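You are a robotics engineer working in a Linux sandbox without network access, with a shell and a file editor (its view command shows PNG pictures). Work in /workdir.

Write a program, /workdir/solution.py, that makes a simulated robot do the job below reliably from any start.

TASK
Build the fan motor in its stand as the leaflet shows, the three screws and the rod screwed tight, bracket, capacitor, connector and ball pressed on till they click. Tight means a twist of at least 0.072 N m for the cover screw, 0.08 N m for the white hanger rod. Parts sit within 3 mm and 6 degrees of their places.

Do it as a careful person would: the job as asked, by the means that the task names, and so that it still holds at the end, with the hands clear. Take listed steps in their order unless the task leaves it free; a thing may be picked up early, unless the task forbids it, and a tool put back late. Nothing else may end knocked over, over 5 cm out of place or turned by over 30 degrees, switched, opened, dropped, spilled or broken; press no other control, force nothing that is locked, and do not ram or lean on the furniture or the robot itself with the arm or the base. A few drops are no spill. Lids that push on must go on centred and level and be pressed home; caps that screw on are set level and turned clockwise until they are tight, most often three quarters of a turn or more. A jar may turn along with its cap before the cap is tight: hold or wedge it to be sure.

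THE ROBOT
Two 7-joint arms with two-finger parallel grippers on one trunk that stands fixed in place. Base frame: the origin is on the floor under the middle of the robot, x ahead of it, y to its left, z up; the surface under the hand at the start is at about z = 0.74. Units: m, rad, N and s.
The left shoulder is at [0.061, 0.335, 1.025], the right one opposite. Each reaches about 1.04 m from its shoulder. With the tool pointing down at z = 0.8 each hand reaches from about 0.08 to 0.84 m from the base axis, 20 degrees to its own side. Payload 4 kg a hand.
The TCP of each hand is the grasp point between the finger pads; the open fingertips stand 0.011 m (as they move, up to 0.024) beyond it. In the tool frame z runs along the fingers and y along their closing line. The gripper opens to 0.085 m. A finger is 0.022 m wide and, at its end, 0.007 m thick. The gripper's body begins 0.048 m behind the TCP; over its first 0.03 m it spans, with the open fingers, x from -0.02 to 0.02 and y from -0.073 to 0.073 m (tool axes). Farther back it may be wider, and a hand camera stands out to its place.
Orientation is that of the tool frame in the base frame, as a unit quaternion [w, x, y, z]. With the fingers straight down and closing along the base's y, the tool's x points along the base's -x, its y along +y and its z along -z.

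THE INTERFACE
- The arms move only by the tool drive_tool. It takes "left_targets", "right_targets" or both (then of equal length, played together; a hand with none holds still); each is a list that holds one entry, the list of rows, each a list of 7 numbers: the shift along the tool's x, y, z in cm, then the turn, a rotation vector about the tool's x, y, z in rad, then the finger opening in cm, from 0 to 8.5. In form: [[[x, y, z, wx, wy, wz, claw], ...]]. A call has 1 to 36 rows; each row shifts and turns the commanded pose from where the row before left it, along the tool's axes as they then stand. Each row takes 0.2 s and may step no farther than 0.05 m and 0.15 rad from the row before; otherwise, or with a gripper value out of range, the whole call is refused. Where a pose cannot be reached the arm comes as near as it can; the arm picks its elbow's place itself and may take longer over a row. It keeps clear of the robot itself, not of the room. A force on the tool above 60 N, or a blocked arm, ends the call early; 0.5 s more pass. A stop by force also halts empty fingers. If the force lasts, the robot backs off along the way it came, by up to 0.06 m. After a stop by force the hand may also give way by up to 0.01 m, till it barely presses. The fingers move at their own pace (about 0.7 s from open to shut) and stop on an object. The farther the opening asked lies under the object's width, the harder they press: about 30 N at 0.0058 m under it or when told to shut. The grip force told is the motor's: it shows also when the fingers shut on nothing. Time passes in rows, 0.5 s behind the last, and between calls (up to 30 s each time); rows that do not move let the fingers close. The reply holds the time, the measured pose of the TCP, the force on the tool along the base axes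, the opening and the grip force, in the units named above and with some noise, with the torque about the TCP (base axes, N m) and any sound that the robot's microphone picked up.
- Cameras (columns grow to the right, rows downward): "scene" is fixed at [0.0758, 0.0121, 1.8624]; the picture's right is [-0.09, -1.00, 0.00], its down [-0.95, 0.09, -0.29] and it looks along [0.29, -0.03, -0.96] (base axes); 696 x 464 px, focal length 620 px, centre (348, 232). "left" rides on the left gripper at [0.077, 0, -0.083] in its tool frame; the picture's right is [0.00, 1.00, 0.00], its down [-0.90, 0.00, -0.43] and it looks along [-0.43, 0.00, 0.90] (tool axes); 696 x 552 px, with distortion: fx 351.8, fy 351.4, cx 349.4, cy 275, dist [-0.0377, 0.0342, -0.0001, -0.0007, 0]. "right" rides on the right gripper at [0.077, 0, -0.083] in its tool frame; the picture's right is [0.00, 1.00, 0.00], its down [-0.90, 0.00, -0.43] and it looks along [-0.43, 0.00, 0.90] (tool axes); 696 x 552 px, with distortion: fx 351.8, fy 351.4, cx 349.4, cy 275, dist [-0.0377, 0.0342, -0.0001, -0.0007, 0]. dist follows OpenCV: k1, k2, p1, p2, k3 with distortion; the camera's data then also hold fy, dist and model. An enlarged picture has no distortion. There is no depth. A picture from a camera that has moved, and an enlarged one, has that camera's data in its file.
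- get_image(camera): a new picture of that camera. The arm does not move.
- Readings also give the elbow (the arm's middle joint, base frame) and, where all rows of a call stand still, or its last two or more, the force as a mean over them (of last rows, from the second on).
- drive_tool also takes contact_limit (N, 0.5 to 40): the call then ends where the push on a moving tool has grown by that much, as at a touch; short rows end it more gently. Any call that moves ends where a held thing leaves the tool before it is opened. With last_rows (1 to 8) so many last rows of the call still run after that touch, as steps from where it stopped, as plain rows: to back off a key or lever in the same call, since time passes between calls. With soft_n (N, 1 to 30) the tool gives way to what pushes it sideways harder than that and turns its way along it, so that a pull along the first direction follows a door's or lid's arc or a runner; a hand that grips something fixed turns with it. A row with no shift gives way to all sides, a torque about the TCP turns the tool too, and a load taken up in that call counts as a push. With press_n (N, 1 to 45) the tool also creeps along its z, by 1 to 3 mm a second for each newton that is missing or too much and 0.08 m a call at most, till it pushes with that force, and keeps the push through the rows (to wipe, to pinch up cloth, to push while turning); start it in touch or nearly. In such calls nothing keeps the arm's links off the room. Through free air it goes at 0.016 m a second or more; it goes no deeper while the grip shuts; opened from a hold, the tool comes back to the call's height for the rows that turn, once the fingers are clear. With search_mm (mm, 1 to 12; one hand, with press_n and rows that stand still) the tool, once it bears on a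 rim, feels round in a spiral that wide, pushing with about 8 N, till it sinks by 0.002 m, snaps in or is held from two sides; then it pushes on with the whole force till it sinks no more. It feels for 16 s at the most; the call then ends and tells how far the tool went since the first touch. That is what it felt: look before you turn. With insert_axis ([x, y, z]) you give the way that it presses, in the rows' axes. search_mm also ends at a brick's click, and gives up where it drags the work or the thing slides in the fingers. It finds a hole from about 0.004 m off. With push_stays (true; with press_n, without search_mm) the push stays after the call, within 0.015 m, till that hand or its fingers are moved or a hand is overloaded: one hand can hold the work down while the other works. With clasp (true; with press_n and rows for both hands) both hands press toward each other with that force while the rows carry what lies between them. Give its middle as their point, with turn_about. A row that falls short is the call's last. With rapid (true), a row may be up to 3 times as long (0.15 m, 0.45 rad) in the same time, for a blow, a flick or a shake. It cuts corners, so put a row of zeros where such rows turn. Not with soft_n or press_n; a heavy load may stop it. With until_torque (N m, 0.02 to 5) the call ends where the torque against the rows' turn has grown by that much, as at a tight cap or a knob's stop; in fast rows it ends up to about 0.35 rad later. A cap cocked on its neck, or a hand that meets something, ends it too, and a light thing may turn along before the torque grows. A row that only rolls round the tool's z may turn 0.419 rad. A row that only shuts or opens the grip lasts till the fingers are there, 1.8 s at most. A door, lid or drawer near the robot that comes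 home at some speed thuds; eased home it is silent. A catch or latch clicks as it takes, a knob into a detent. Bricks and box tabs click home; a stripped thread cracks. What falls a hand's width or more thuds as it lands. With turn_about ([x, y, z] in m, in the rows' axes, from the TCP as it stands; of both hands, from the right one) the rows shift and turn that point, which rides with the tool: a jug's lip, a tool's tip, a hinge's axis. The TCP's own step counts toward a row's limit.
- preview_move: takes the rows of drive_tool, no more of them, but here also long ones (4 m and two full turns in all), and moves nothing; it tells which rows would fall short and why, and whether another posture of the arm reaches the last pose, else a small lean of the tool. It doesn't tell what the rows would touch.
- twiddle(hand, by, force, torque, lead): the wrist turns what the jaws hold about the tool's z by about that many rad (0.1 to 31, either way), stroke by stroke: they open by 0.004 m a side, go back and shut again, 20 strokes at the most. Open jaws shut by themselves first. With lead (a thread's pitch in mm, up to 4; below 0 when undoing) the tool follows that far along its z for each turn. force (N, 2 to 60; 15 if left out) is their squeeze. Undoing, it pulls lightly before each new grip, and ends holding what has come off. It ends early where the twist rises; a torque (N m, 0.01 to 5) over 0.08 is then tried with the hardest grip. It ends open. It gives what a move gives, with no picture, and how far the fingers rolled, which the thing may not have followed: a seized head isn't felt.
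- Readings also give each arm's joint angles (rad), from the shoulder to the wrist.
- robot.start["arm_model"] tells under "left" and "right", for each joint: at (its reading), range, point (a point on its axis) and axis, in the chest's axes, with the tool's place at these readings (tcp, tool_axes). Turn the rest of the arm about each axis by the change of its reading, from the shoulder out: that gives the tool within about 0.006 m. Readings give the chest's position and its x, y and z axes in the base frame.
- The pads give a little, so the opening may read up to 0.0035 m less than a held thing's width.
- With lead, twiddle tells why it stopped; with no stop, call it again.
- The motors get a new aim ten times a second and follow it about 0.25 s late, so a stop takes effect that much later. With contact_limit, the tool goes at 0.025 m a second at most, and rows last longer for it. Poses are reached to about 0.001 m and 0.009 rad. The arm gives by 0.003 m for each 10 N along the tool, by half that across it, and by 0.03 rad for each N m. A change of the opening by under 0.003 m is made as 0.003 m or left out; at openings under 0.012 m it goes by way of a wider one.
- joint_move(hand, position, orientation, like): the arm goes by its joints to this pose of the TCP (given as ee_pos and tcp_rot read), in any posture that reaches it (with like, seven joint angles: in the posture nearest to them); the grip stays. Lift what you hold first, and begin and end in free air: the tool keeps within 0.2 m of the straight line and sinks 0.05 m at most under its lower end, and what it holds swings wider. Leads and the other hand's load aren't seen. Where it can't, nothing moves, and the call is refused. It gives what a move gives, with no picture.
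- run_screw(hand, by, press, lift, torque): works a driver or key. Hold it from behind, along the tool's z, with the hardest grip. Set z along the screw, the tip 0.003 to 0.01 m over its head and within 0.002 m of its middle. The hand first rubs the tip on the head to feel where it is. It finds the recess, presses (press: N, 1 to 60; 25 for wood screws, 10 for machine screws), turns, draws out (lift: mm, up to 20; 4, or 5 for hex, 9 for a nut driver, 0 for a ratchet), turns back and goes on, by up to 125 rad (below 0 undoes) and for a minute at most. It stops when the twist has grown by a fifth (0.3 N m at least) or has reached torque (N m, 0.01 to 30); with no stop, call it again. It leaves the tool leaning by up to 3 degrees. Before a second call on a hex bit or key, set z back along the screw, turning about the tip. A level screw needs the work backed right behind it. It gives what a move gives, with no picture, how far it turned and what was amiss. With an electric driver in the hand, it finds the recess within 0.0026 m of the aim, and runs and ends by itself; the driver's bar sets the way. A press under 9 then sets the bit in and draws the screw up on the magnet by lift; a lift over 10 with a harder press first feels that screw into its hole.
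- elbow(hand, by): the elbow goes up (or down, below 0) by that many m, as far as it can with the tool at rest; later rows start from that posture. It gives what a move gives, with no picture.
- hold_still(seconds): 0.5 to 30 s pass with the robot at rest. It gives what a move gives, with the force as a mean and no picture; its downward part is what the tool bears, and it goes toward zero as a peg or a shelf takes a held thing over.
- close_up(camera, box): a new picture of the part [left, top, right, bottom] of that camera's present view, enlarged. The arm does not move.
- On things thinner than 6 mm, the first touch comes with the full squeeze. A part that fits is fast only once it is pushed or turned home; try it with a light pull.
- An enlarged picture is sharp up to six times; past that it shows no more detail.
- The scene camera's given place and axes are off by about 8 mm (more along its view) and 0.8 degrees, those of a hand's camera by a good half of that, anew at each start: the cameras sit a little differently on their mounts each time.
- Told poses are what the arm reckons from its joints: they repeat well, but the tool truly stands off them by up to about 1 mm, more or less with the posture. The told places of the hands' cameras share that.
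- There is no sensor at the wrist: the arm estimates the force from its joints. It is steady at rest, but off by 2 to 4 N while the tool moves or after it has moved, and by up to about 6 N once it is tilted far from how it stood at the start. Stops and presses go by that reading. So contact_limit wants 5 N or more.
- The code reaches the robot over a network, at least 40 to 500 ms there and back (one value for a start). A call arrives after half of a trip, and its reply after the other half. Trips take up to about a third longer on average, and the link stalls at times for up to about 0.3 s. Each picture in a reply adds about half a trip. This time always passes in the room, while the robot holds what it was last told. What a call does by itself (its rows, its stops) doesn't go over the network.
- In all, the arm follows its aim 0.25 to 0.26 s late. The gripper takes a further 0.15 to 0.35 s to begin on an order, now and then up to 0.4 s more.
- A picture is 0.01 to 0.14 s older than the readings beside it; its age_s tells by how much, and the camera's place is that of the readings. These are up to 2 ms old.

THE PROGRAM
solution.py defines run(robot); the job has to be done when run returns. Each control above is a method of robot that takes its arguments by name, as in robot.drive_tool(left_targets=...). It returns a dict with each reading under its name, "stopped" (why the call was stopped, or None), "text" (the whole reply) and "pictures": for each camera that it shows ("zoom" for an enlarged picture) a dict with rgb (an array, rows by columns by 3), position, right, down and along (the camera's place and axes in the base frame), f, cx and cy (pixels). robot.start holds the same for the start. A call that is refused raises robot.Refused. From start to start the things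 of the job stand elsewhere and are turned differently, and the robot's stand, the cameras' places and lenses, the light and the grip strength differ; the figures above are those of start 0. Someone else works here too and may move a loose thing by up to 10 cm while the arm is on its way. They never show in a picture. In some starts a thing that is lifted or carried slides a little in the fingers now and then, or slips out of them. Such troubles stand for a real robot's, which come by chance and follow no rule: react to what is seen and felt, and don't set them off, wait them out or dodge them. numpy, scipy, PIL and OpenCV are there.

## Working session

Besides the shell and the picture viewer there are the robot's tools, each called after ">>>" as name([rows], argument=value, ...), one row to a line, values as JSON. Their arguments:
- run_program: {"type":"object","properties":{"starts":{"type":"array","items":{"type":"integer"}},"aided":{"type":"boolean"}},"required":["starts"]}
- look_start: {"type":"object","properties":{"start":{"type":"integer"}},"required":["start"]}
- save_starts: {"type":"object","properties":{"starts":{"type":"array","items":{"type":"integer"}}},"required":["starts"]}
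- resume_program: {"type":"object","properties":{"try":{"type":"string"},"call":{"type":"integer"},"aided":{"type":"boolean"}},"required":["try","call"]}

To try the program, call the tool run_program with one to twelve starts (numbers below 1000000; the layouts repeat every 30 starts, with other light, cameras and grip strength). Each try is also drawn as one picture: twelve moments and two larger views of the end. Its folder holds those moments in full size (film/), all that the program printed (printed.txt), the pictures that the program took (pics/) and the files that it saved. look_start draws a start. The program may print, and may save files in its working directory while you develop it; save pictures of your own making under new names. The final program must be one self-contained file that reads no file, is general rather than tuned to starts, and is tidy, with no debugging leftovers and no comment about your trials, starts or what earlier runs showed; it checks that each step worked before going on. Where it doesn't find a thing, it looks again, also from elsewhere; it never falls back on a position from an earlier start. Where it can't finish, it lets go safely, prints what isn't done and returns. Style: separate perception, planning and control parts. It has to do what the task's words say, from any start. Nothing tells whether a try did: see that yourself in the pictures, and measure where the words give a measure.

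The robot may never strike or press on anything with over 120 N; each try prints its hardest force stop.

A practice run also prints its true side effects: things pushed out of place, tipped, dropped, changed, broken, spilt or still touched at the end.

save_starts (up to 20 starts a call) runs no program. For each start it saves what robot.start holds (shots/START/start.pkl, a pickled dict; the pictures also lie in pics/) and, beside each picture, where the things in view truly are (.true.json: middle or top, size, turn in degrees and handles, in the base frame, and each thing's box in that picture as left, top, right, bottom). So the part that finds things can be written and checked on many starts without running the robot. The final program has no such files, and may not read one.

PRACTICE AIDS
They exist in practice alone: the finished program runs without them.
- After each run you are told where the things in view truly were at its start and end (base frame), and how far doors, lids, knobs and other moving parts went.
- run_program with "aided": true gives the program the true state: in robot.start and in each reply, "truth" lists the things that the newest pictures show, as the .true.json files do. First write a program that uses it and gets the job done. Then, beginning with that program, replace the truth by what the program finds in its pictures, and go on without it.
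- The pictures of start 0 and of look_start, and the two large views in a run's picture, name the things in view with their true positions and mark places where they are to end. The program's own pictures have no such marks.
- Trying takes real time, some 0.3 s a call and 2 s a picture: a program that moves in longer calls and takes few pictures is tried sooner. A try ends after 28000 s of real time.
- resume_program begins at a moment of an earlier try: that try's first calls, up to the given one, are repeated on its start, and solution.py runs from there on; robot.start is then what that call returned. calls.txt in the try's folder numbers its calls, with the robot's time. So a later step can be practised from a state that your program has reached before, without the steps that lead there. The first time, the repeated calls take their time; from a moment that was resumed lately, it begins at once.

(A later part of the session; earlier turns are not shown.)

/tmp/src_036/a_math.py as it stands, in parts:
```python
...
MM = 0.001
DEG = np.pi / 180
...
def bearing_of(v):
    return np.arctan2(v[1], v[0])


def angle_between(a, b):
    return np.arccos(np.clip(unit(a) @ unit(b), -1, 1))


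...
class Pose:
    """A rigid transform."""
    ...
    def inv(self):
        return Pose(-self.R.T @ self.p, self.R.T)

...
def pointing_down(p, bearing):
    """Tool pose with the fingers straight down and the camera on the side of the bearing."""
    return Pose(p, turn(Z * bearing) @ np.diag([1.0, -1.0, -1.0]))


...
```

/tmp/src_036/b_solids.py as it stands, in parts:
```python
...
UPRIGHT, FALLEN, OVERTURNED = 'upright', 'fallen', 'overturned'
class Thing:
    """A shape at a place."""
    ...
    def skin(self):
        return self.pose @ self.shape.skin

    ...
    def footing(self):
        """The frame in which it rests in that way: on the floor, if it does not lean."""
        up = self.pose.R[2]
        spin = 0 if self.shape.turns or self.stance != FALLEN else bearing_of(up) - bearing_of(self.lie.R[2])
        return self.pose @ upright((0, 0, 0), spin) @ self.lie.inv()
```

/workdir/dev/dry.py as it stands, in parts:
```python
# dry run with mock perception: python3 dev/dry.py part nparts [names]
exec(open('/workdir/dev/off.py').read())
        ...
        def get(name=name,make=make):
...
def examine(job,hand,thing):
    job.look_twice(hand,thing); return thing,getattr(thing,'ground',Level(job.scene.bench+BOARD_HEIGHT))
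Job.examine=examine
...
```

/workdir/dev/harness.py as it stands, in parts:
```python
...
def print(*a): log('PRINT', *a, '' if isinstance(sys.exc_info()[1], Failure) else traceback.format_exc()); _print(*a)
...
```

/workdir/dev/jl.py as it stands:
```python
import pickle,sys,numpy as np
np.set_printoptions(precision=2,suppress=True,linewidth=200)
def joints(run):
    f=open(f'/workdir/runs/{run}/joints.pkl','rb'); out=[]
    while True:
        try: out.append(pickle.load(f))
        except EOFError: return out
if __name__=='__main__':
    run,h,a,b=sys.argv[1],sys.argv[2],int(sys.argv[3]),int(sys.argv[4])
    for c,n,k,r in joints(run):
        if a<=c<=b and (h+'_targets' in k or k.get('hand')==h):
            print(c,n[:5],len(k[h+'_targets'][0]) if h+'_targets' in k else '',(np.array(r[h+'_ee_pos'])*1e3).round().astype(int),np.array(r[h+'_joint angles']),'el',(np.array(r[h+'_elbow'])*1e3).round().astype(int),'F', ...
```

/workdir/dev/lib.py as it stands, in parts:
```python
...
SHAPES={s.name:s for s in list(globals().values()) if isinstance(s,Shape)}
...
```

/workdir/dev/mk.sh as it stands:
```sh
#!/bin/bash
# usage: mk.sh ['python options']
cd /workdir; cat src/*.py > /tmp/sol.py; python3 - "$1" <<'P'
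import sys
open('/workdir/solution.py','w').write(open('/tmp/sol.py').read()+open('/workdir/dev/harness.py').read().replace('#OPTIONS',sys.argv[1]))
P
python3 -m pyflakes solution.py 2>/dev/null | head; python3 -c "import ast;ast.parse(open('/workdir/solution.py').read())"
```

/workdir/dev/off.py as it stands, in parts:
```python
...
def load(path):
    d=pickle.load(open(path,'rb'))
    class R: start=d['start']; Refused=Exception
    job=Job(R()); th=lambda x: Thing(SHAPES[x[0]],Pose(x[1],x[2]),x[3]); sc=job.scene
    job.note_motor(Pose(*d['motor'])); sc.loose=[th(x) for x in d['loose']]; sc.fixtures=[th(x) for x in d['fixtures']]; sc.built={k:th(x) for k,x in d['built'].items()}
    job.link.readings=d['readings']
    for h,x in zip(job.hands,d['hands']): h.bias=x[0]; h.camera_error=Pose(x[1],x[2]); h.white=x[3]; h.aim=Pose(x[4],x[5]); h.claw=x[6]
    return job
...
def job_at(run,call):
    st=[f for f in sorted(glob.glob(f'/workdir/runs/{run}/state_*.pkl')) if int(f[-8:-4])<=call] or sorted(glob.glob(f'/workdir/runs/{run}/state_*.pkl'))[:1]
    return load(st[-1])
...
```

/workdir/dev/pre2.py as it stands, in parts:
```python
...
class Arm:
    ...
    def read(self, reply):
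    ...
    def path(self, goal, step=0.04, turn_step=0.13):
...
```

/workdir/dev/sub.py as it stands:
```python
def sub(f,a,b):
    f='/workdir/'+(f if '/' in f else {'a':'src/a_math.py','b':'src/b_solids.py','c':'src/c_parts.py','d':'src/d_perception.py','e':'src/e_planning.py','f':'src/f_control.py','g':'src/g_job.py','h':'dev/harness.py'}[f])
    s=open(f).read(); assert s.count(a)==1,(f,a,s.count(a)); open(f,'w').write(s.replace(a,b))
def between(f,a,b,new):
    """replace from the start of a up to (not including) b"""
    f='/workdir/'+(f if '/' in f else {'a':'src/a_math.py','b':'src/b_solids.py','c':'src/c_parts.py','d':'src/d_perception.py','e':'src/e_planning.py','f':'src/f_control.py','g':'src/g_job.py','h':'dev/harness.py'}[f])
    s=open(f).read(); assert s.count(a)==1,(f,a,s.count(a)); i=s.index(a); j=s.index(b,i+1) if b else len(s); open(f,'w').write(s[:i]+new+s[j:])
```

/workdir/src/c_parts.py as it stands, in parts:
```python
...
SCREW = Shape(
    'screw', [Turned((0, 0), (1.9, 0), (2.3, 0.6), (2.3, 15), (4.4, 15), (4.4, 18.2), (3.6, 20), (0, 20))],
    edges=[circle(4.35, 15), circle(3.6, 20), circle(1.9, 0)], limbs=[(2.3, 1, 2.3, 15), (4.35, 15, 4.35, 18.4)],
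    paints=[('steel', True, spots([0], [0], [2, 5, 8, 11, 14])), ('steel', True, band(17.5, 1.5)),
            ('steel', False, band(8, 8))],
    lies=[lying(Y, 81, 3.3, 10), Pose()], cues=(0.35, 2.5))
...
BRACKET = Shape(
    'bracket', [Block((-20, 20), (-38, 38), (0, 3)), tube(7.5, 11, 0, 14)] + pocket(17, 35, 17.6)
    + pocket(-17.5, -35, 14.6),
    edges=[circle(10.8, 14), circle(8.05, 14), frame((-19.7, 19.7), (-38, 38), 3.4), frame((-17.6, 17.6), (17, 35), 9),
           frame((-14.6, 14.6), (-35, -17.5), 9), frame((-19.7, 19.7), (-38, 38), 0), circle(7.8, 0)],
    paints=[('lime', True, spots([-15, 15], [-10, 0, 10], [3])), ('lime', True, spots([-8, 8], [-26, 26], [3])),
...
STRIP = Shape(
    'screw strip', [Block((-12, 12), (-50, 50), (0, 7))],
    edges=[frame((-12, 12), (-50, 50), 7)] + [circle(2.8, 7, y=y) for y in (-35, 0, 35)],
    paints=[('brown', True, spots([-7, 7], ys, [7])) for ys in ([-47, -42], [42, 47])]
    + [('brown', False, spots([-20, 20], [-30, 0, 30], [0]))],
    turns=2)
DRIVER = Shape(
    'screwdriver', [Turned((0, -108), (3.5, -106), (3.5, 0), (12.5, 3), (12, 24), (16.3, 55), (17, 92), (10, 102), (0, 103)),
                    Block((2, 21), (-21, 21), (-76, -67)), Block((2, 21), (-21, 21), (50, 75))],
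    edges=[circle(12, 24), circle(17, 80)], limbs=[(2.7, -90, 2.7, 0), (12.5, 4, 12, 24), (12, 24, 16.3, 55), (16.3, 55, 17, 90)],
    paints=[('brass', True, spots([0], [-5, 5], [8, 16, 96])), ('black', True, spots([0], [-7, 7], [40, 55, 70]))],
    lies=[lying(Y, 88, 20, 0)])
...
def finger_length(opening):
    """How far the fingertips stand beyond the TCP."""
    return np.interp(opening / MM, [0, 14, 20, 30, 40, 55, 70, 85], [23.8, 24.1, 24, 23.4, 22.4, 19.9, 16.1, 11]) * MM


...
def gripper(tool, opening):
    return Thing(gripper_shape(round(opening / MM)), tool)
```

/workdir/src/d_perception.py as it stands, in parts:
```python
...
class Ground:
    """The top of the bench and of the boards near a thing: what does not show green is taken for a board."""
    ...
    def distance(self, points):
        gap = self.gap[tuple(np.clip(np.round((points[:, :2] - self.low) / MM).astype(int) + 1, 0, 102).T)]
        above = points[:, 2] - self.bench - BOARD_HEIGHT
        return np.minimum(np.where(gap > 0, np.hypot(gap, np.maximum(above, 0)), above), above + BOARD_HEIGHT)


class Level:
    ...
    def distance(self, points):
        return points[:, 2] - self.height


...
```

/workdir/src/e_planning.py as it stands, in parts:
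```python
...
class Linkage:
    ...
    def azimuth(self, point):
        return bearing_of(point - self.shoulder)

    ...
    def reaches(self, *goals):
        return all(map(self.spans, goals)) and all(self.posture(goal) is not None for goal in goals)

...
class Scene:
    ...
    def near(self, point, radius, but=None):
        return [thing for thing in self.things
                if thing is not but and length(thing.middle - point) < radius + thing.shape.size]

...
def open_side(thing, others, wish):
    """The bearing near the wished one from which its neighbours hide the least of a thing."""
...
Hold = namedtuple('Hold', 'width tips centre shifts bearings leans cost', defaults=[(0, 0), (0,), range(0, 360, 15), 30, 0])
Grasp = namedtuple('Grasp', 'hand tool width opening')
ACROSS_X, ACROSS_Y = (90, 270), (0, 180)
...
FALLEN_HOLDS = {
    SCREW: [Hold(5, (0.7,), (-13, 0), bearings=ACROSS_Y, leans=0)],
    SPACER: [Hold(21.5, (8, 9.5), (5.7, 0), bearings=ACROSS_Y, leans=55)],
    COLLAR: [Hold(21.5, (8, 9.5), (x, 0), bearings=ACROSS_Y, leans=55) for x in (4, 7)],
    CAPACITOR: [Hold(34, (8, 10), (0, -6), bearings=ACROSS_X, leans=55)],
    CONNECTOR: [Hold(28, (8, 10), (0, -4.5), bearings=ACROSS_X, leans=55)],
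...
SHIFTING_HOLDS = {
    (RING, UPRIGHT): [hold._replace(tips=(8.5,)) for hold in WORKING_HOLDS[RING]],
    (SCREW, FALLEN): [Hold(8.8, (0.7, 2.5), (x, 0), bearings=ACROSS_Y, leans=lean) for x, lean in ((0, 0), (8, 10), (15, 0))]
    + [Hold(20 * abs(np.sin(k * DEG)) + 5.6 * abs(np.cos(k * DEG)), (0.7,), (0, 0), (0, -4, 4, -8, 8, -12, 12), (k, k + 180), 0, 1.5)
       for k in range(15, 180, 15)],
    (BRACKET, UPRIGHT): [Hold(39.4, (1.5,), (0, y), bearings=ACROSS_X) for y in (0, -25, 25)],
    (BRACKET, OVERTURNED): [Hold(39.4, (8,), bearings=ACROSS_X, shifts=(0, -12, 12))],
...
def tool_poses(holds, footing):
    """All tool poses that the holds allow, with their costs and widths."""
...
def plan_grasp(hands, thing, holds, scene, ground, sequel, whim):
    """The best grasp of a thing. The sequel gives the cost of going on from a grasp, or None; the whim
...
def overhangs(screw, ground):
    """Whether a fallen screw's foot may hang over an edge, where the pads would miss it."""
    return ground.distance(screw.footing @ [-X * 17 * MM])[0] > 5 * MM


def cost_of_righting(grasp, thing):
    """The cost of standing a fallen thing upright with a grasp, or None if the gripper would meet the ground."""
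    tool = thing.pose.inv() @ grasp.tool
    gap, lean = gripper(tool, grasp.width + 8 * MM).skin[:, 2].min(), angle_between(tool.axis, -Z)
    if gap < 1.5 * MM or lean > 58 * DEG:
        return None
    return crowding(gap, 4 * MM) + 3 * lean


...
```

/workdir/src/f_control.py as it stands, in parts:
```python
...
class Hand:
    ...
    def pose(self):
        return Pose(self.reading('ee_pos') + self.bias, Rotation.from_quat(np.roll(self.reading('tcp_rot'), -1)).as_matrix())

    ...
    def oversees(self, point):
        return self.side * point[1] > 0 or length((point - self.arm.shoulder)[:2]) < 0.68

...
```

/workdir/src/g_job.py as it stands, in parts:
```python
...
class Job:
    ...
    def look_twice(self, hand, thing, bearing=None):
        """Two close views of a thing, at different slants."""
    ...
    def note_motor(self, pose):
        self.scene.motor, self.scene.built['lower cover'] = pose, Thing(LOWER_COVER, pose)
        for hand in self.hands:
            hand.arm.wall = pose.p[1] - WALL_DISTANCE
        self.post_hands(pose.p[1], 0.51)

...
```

```bash
cd /workdir && python3 - <<'E'
import sys; sys.path.insert(0,'dev')
from sub import *
sub('dev/dry.py',"job.look_twice(hand,thing); return","job.look_twice(hand,thing,open_side(thing,job.scene.near(thing.middle,0.05,but=thing),hand.arm.azimuth(thing.middle)+int(os.environ.get('WISH',0)))); return")
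E
(WISH=1 timeout 500 python3 dev/dry.py 0 8 & WISH=-1 timeout 500 python3 dev/dry.py 1 8; wait) 2>&1 | cut -c1-230 | head -40
```

```text
020_start11 16s rows 5055 bracket:work r l0 o8;
020_start1 29s rows 5894 screw:shift l l0 o14; screw:shift l l0 o14; capacitor:right r l35 o14;
021_start3 15s rows 5000 
021_start22 20s rows 5629 screw:shift r l0 o14; bracket:work r l0 o8; capacitor:shift r l0 o14; capacitor:right r l45 o14;
029_start10 34s rows 5573 screw:pass r l0 o5; capacitor:right r l35 o14;
029_start1 30s rows 5695 
030_start7 26s rows 5708 bracket:work l l0 o8; bracket:work l l0 o8; capacitor:right l l45 o14; capacitor:right l l45 o14;
031_start4 25s rows 5421 screw:shift l l0 o14; screw:shift l l0 o14; capacitor:shift r l0 o14; capacitor:right r l35 o14;
030_start2 42s rows 5814 screw:shift r l0 o14; capacitor:shift r l0 o14;
031_start22 22s rows 5669 screw:pass r l0 o8; screw:shift r l0 o8; capacitor:shift r l0 o14; capacitor:right r l35 o14;
032_start40 33s rows 5604 screw:pass r l0 o5; capacitor:right r l35 o8;
032_start39 8s rows 2065 NOGRASP !! screw 2: there is no room for the fingers at the screw NOGRASP !! screw 2: there is no room for the fingers at the screw FAILED giving up at the screw 2
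036_start42 10s rows 5131 screw:shift r l0 o14;
036_start43 22s rows 5256 screw:pass r l0 o8;
036_start54 22s rows 5570 
bearing hidden 0.00/0.09 angle 94/92 | rotor ring hidden 0.17/0.17 angle 91/91 | stator hidden 0.06/0.29 angle 90/63 | spacer hidden 0.05/0.15 angle 95/94 | upper cover hidden 0.10/0.14 angle 74/67 | screw hidden 0.07/0.38 angle 9
bearing hidden 0.00/0.09 angle 94/92 | rotor ring hidden 0.14/0.17 angle 96/91 | stator hidden 0.06/0.19 angle 90/72 | spacer hidden 0.06/0.24 angle 94/92 | upper cover hidden 0.10/0.14 angle 74/67 | screw hidden 0.00/0.32 angle 9
```

```bash
cd /workdir && cat > /tmp/o.py <<'E'
exec(open('/workdir/dev/off.py').read())
p,R,out=pickle.load(open('dev/scenes/032_start39.pkl','rb'))
T=[Thing(SHAPES[n],Pose(q,r),k) for n,q,r,k,g in out]
for t in T:
    if t.shape is SCREW: print(t.middle*1e3,t.stance,t.quality,[(o.shape.name,round(o.distance(t.skin).min()*1e3,1)) for o in T if o is not t and o.distance(t.skin).min()<0.03])
E
python3 /tmp/o.py; grep "screw" runs/032_start39/log.txt | grep "PRINT\|examined\|=====" | cut -c1-170; grep -c . runs/032_start39/log.txt; grep "drag" runs/03[26]*/log.txt | head
```

```text
[288.49 -83.05 758.3 ] upright 0.8723715202202489 [('screw strip', np.float64(-1.6))]
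[ 284.99 -275.34  751.6 ] fallen 0.7766676297485692 [('screw', np.float64(10.2))]
[ 304.82 -250.22  751.6 ] fallen 0.6250337620728377 [('screwdriver', np.float64(18.2)), ('screw', np.float64(9.4))]
 299   580 ===== screw 1 cpu 74 23:40
 307   597 examined right screw q 0.70 (288.3 -83.6 758.3) tilt 0.0 yaw 0.0 moved (0.7 0.1 -0.0) truth d(0.3 -0.6 0.3) t0 y-90.0
 389   824 ===== screw 2 cpu 77 23:45
 395   832 examined right screw q 0.70 (284.7 -276.3 751.6) tilt 81.0 yaw 10.6 moved (0.3 -0.8 -0.0) truth d(0.7 -0.3 0.6) t81 y-110.0
 415   863 examined right screw q 0.69 (428.6 -273.7 751.6) tilt 81.0 yaw -0.7 moved (-0.2 -0.5 0.0) truth d(0.6 -0.7 0.6) t81 y-120.0
 423   875 PRINT screw 2: the right hand was stopped: stopped in row 4 (right hand): the held thing left the tool; the commanded pose is now the measured one 
 437   892 examined right screw q 0.68 (428.6 -274.4 751.6) tilt 81.0 yaw -4.5 moved (0.1 -0.1 -0.0) truth d(0.6 -0.4 0.6) t81 y-124.0
 444   903 PRINT screw 2: the right hand was stopped: stopped in row 4 (right hand): the held thing left the tool; the commanded pose is now the measured one 
 458   920 examined right screw q 0.69 (428.5 -275.1 751.6) tilt 81.0 yaw -7.8 moved (0.1 -0.1 0.0) truth d(0.5 -0.1 0.6) t81 y-128.0
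 476   946 examined right screw q 0.69 (443.4 -273.4 751.6) tilt 81.0 yaw -1.3 moved (-0.4 0.0 0.8) truth d(0.4 -0.4 0.6) t81 y-122.0
 578  1206 ===== screw 3 cpu 86 23:50
 586  1220 examined right screw q 0.50 (304.3 -250.2 751.6) tilt 81.0 yaw 76.1 moved (-0.7 0.6 -0.0) truth d(0.3 0.8 0.6) t81 y-163.0
 594  1238 examined left screw q 0.54 (304.4 -251.8 751.6) tilt 81.0 yaw 76.6 moved (0.1 -1.6 0.0) truth d(0.4 -0.8 0.6) t81 y-163.0
 617  1282 examined right screw q 0.68 (428.1 -229.6 751.6) tilt 81.0 yaw 3.0 moved (-0.5 -1.8 0.8) truth d(1.1 -0.6 0.6) t81 y124.0
357
```

```bash
cd /workdir && grep "grasp" runs/032_start39/log.txt | sed -n 8,18p | cut -c1-150; cat >> /tmp/o.py <<'E'
job=job_at('032_start39',400); job.note_motor(Pose(p,R)); job.scene.loose=[t for t in T if t.shape not in (STRIP,DRIVER)]; job.scene.fixtures=[t for t in T if t.shape in (STRIP,DRIVER)]
print('motor',p*1e3)
for t,(n,q,r,k,g) in zip(T,out):
    if t.shape is SCREW and t.stance==FALLEN:
        G=Ground.__new__(Ground); G.__dict__=g
        print(t.middle*1e3,t.pose.yaw/DEG,t.footing.p*1e3,bearing_of(t.pose.axis)/DEG,'overh',overhangs(t,G),[h.oversees(t.middle) for h in job.hands])
        for hold in SHIFTING_HOLDS[SCREW,FALLEN]+FALLEN_HOLDS[SCREW]:
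            gr=plan_grasp(job.hands,t,[hold],job.scene,G,lambda _:0,job.whim)
            print('  ',hold.width,hold.centre,hold.bearings,gr and (gr.hand.name,gr.opening))
        print([ (h.name,[h.arm.reaches(pointing_down(t.middle+Z*0.021,b)) for b in (0,1.5,3,4.5)]) for h in job.hands])
E
python3 /tmp/o.py
```

```text
 307   597 grasp work right in footing (-0.0 0.0 36.5) lean 0 tilt 0 roll -2 open 22.80
 395   832 grasp shift right in footing (3.5 0.0 26.2) lean 10 tilt 10 roll -2 open 22.80
 415   863 grasp pass right in footing (-13.0 -0.0 24.6) lean 0 tilt 0 roll -10 open 19.00
 437   892 grasp pass right in footing (-13.0 0.0 24.6) lean 0 tilt 0 roll -14 open 19.00
 458   920 grasp shift right in footing (15.0 0.0 24.7) lean 0 tilt 0 roll -16 open 22.80
 476   946 grasp pass right in footing (-13.0 0.0 24.6) lean 0 tilt 0 roll -10 open 19.00
 586  1220 grasp shift left in footing (0.0 -0.0 24.7) lean 0 tilt 0 roll 68 open 34.80
 594  1238 grasp shift left in footing (0.0 0.0 24.7) lean 0 tilt 0 roll 69 open 34.80
 617  1282 grasp pass right in footing (-13.0 0.0 24.6) lean 0 tilt 0 roll -13 open 19.00
 727  1552 grasp work right in footing (-0.0 0.0 28.9) lean 0 tilt 0 roll 6 open 35.50
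 761  1610 grasp work right in footing (0.0 0.0 30.9) lean 0 tilt 0 roll -127 open 35.60
[288.49 -83.05 758.3 ] upright 0.8723715202202489 [('screw strip', np.float64(-1.6))]
[ 284.99 -275.34  751.6 ] fallen 0.7766676297485692 [('screw', np.float64(10.2))]
[ 304.82 -250.22  751.6 ] fallen 0.6250337620728377 [('screwdriver', np.float64(18.2)), ('screw', np.float64(9.4))]
motor [418.51 106.69 781.3 ]
[ 284.99 -275.34  751.6 ] 14.062500000000002 [ 284.99 -275.34  748.3 ] 14.0625 overh False [np.True_, np.True_]
   8.8 (0, 0) (0, 180) None
   8.8 (8, 0) (0, 180) None
   8.8 (15, 0) (0, 180) None
   10.585565529269196 (0, 0) (15, 195) None
   14.849742261192855 (0, 0) (30, 210) None
   18.101933598375616 (0, 0) (45, 225) None
   20.12050807568877 (0, 0) (60, 240) None
   20.767903178355482 (0, 0) (75, 255) None
   20.0 (0, 0) (90, 270) None
   20.767903178355482 (0, 0) (105, 285) None
   20.12050807568877 (0, 0) (120, 300) None
   18.101933598375616 (0, 0) (135, 315) None
   14.849742261192855 (0, 0) (150, 330) None
   10.585565529269202 (0, 0) (165, 345) None
   5 (-13, 0) (0, 180) None
[('left', [False, False, False, False]), ('right', [False, False, False, False])]
[ 304.82 -250.22  751.6 ] 75.9375 [ 304.82 -250.22  748.3 ] 75.9375 overh False [np.True_, np.True_]
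   8.8 (0, 0) (0, 180) None
   8.8 (8, 0) (0, 180) None
   8.8 (15, 0) (0, 180) None
   10.585565529269196 (0, 0) (15, 195) None
   14.849742261192855 (0, 0) (30, 210) None
   18.101933598375616 (0, 0) (45, 225) None
   20.12050807568877 (0, 0) (60, 240) None
   20.767903178355482 (0, 0) (75, 255) ('left', np.float64(0.025267903178355484))
   20.0 (0, 0) (90, 270) ('left', np.float64(0.0245))
   20.767903178355482 (0, 0) (105, 285) ('left', np.float64(0.034767903178355486))
   20.12050807568877 (0, 0) (120, 300) ('left', np.float64(0.034120508075688775))
   18.101933598375616 (0, 0) (135, 315) ('left', np.float64(0.03210193359837562))
   14.849742261192855 (0, 0) (150, 330) ('left', np.float64(0.028849742261192857))
   10.585565529269202 (0, 0) (165, 345) None
   5 (-13, 0) (0, 180) None
[('left', [True, True, True, True]), ('right', [False, False, False, False])]
```

```bash
cd /workdir && python3 - <<'E'
import sys; sys.path.insert(0,'dev')
from sub import *
between('e',"    (SCREW, FALLEN): [Hold(8.8","    (BRACKET, UPRIGHT)",'''    (SCREW, UPRIGHT): [Hold(8.8, (12.5,), leans=20)],
    (SCREW, FALLEN): [Hold(8.8, (0.7, 2.5, 4.5), (x, 0), bearings=ACROSS_Y, leans=20) for x in (0, 8, 15)]
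    + [Hold(20 * np.sin(k * DEG) + 5.6 * abs(np.cos(k * DEG)), (0.7,), shifts=(0, -4, 4, -8, 8, -12, 12),
            bearings=(k, k + 180), leans=0, cost=1.5) for k in range(15, 180, 15)],
''')
sub('e','''def cost_of_righting(''','''def cost_of_shifting(grasp, thing):
    """None for a grasp whose pads would not reach past the middle of a screw's head."""
    head = grasp.tool.inv() @ thing.pose @ (Z * 17 * MM)
    return None if thing.shape is SCREW and head[2] > finger_length(grasp.width) - 1.5 * MM else 0


def cost_of_righting(''')
sub('g','''        return plan_grasp(hands, thing, holds, self.scene, ground, lambda _: 0, self.whim), 'shift\'''','''        sequel = functools.partial(cost_of_shifting, thing=thing)
        return plan_grasp(hands, thing, holds, self.scene, ground, sequel, self.whim), 'shift\'''')
E
cat >> /tmp/o.py <<'E'
t=[t for t in T if t.shape is SCREW and t.stance==FALLEN][0]
for hold in SHIFTING_HOLDS[SCREW,FALLEN][:3]:
    for c,tool,w in tool_poses([hold._replace(bearings=(0,))],t.footing):
        c_=t.footing.inv()@tool; low=gripper(c_,w).skin[:,2].min()
        if low>0.4*MM: print(hold.centre,(c_.p*1e3).round(1),round(angle_between(c_.axis,-Z)/DEG),cost_of_shifting(Grasp(0,tool,w,w),t))
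E
python3 /tmp/o.py | tail -30 | grep "^(" ; python3 dev/dry.py 0 1 032_start39 | cut -c1-250 | head -1
```

```text
(0, 0) [ 0.   0.  24.7] 0 0
(0, 0) [-3.5  0.  26.2] 10 None
(0, 0) [ 0.   0.  26.5] 0 0
(0, 0) [ 3.5  0.  26.2] 10 0
(0, 0) [-6.8  0.  27.3] 20 None
(0, 0) [-3.5  0.  28.2] 10 None
(0, 0) [ 0.   0.  28.5] 0 None
(0, 0) [ 3.5  0.  28.2] 10 None
(0, 0) [ 6.8  0.  27.3] 20 0
(8, 0) [ 8.   0.  24.7] 0 0
(8, 0) [ 4.5  0.  26.2] 10 0
(8, 0) [ 8.   0.  26.5] 0 0
(8, 0) [11.5  0.  26.2] 10 0
(8, 0) [ 1.2  0.  27.3] 20 None
(8, 0) [ 4.5  0.  28.2] 10 None
(8, 0) [ 8.   0.  28.5] 0 None
(8, 0) [11.5  0.  28.2] 10 None
(8, 0) [14.8  0.  27.3] 20 None
(15, 0) [15.   0.  24.7] 0 0
(15, 0) [11.5  0.  26.2] 10 0
(15, 0) [15.   0.  26.5] 0 0
(15, 0) [18.5  0.  26.2] 10 None
(15, 0) [ 8.2  0.  27.3] 20 0
(15, 0) [11.5  0.  28.2] 10 None
(15, 0) [15.   0.  28.5] 0 None
(15, 0) [18.5  0.  28.2] 10 None
(15, 0) [21.8  0.  27.3] 20 None
032_start39 13s rows 5420 screw:shift r l10 o14; screw:shift l l0 o14; screw:shift l l0 o14; capacitor:right r l35 o14;
```

```bash
cd /workdir && dev/mk.sh ""
```

```text
(no output)
```

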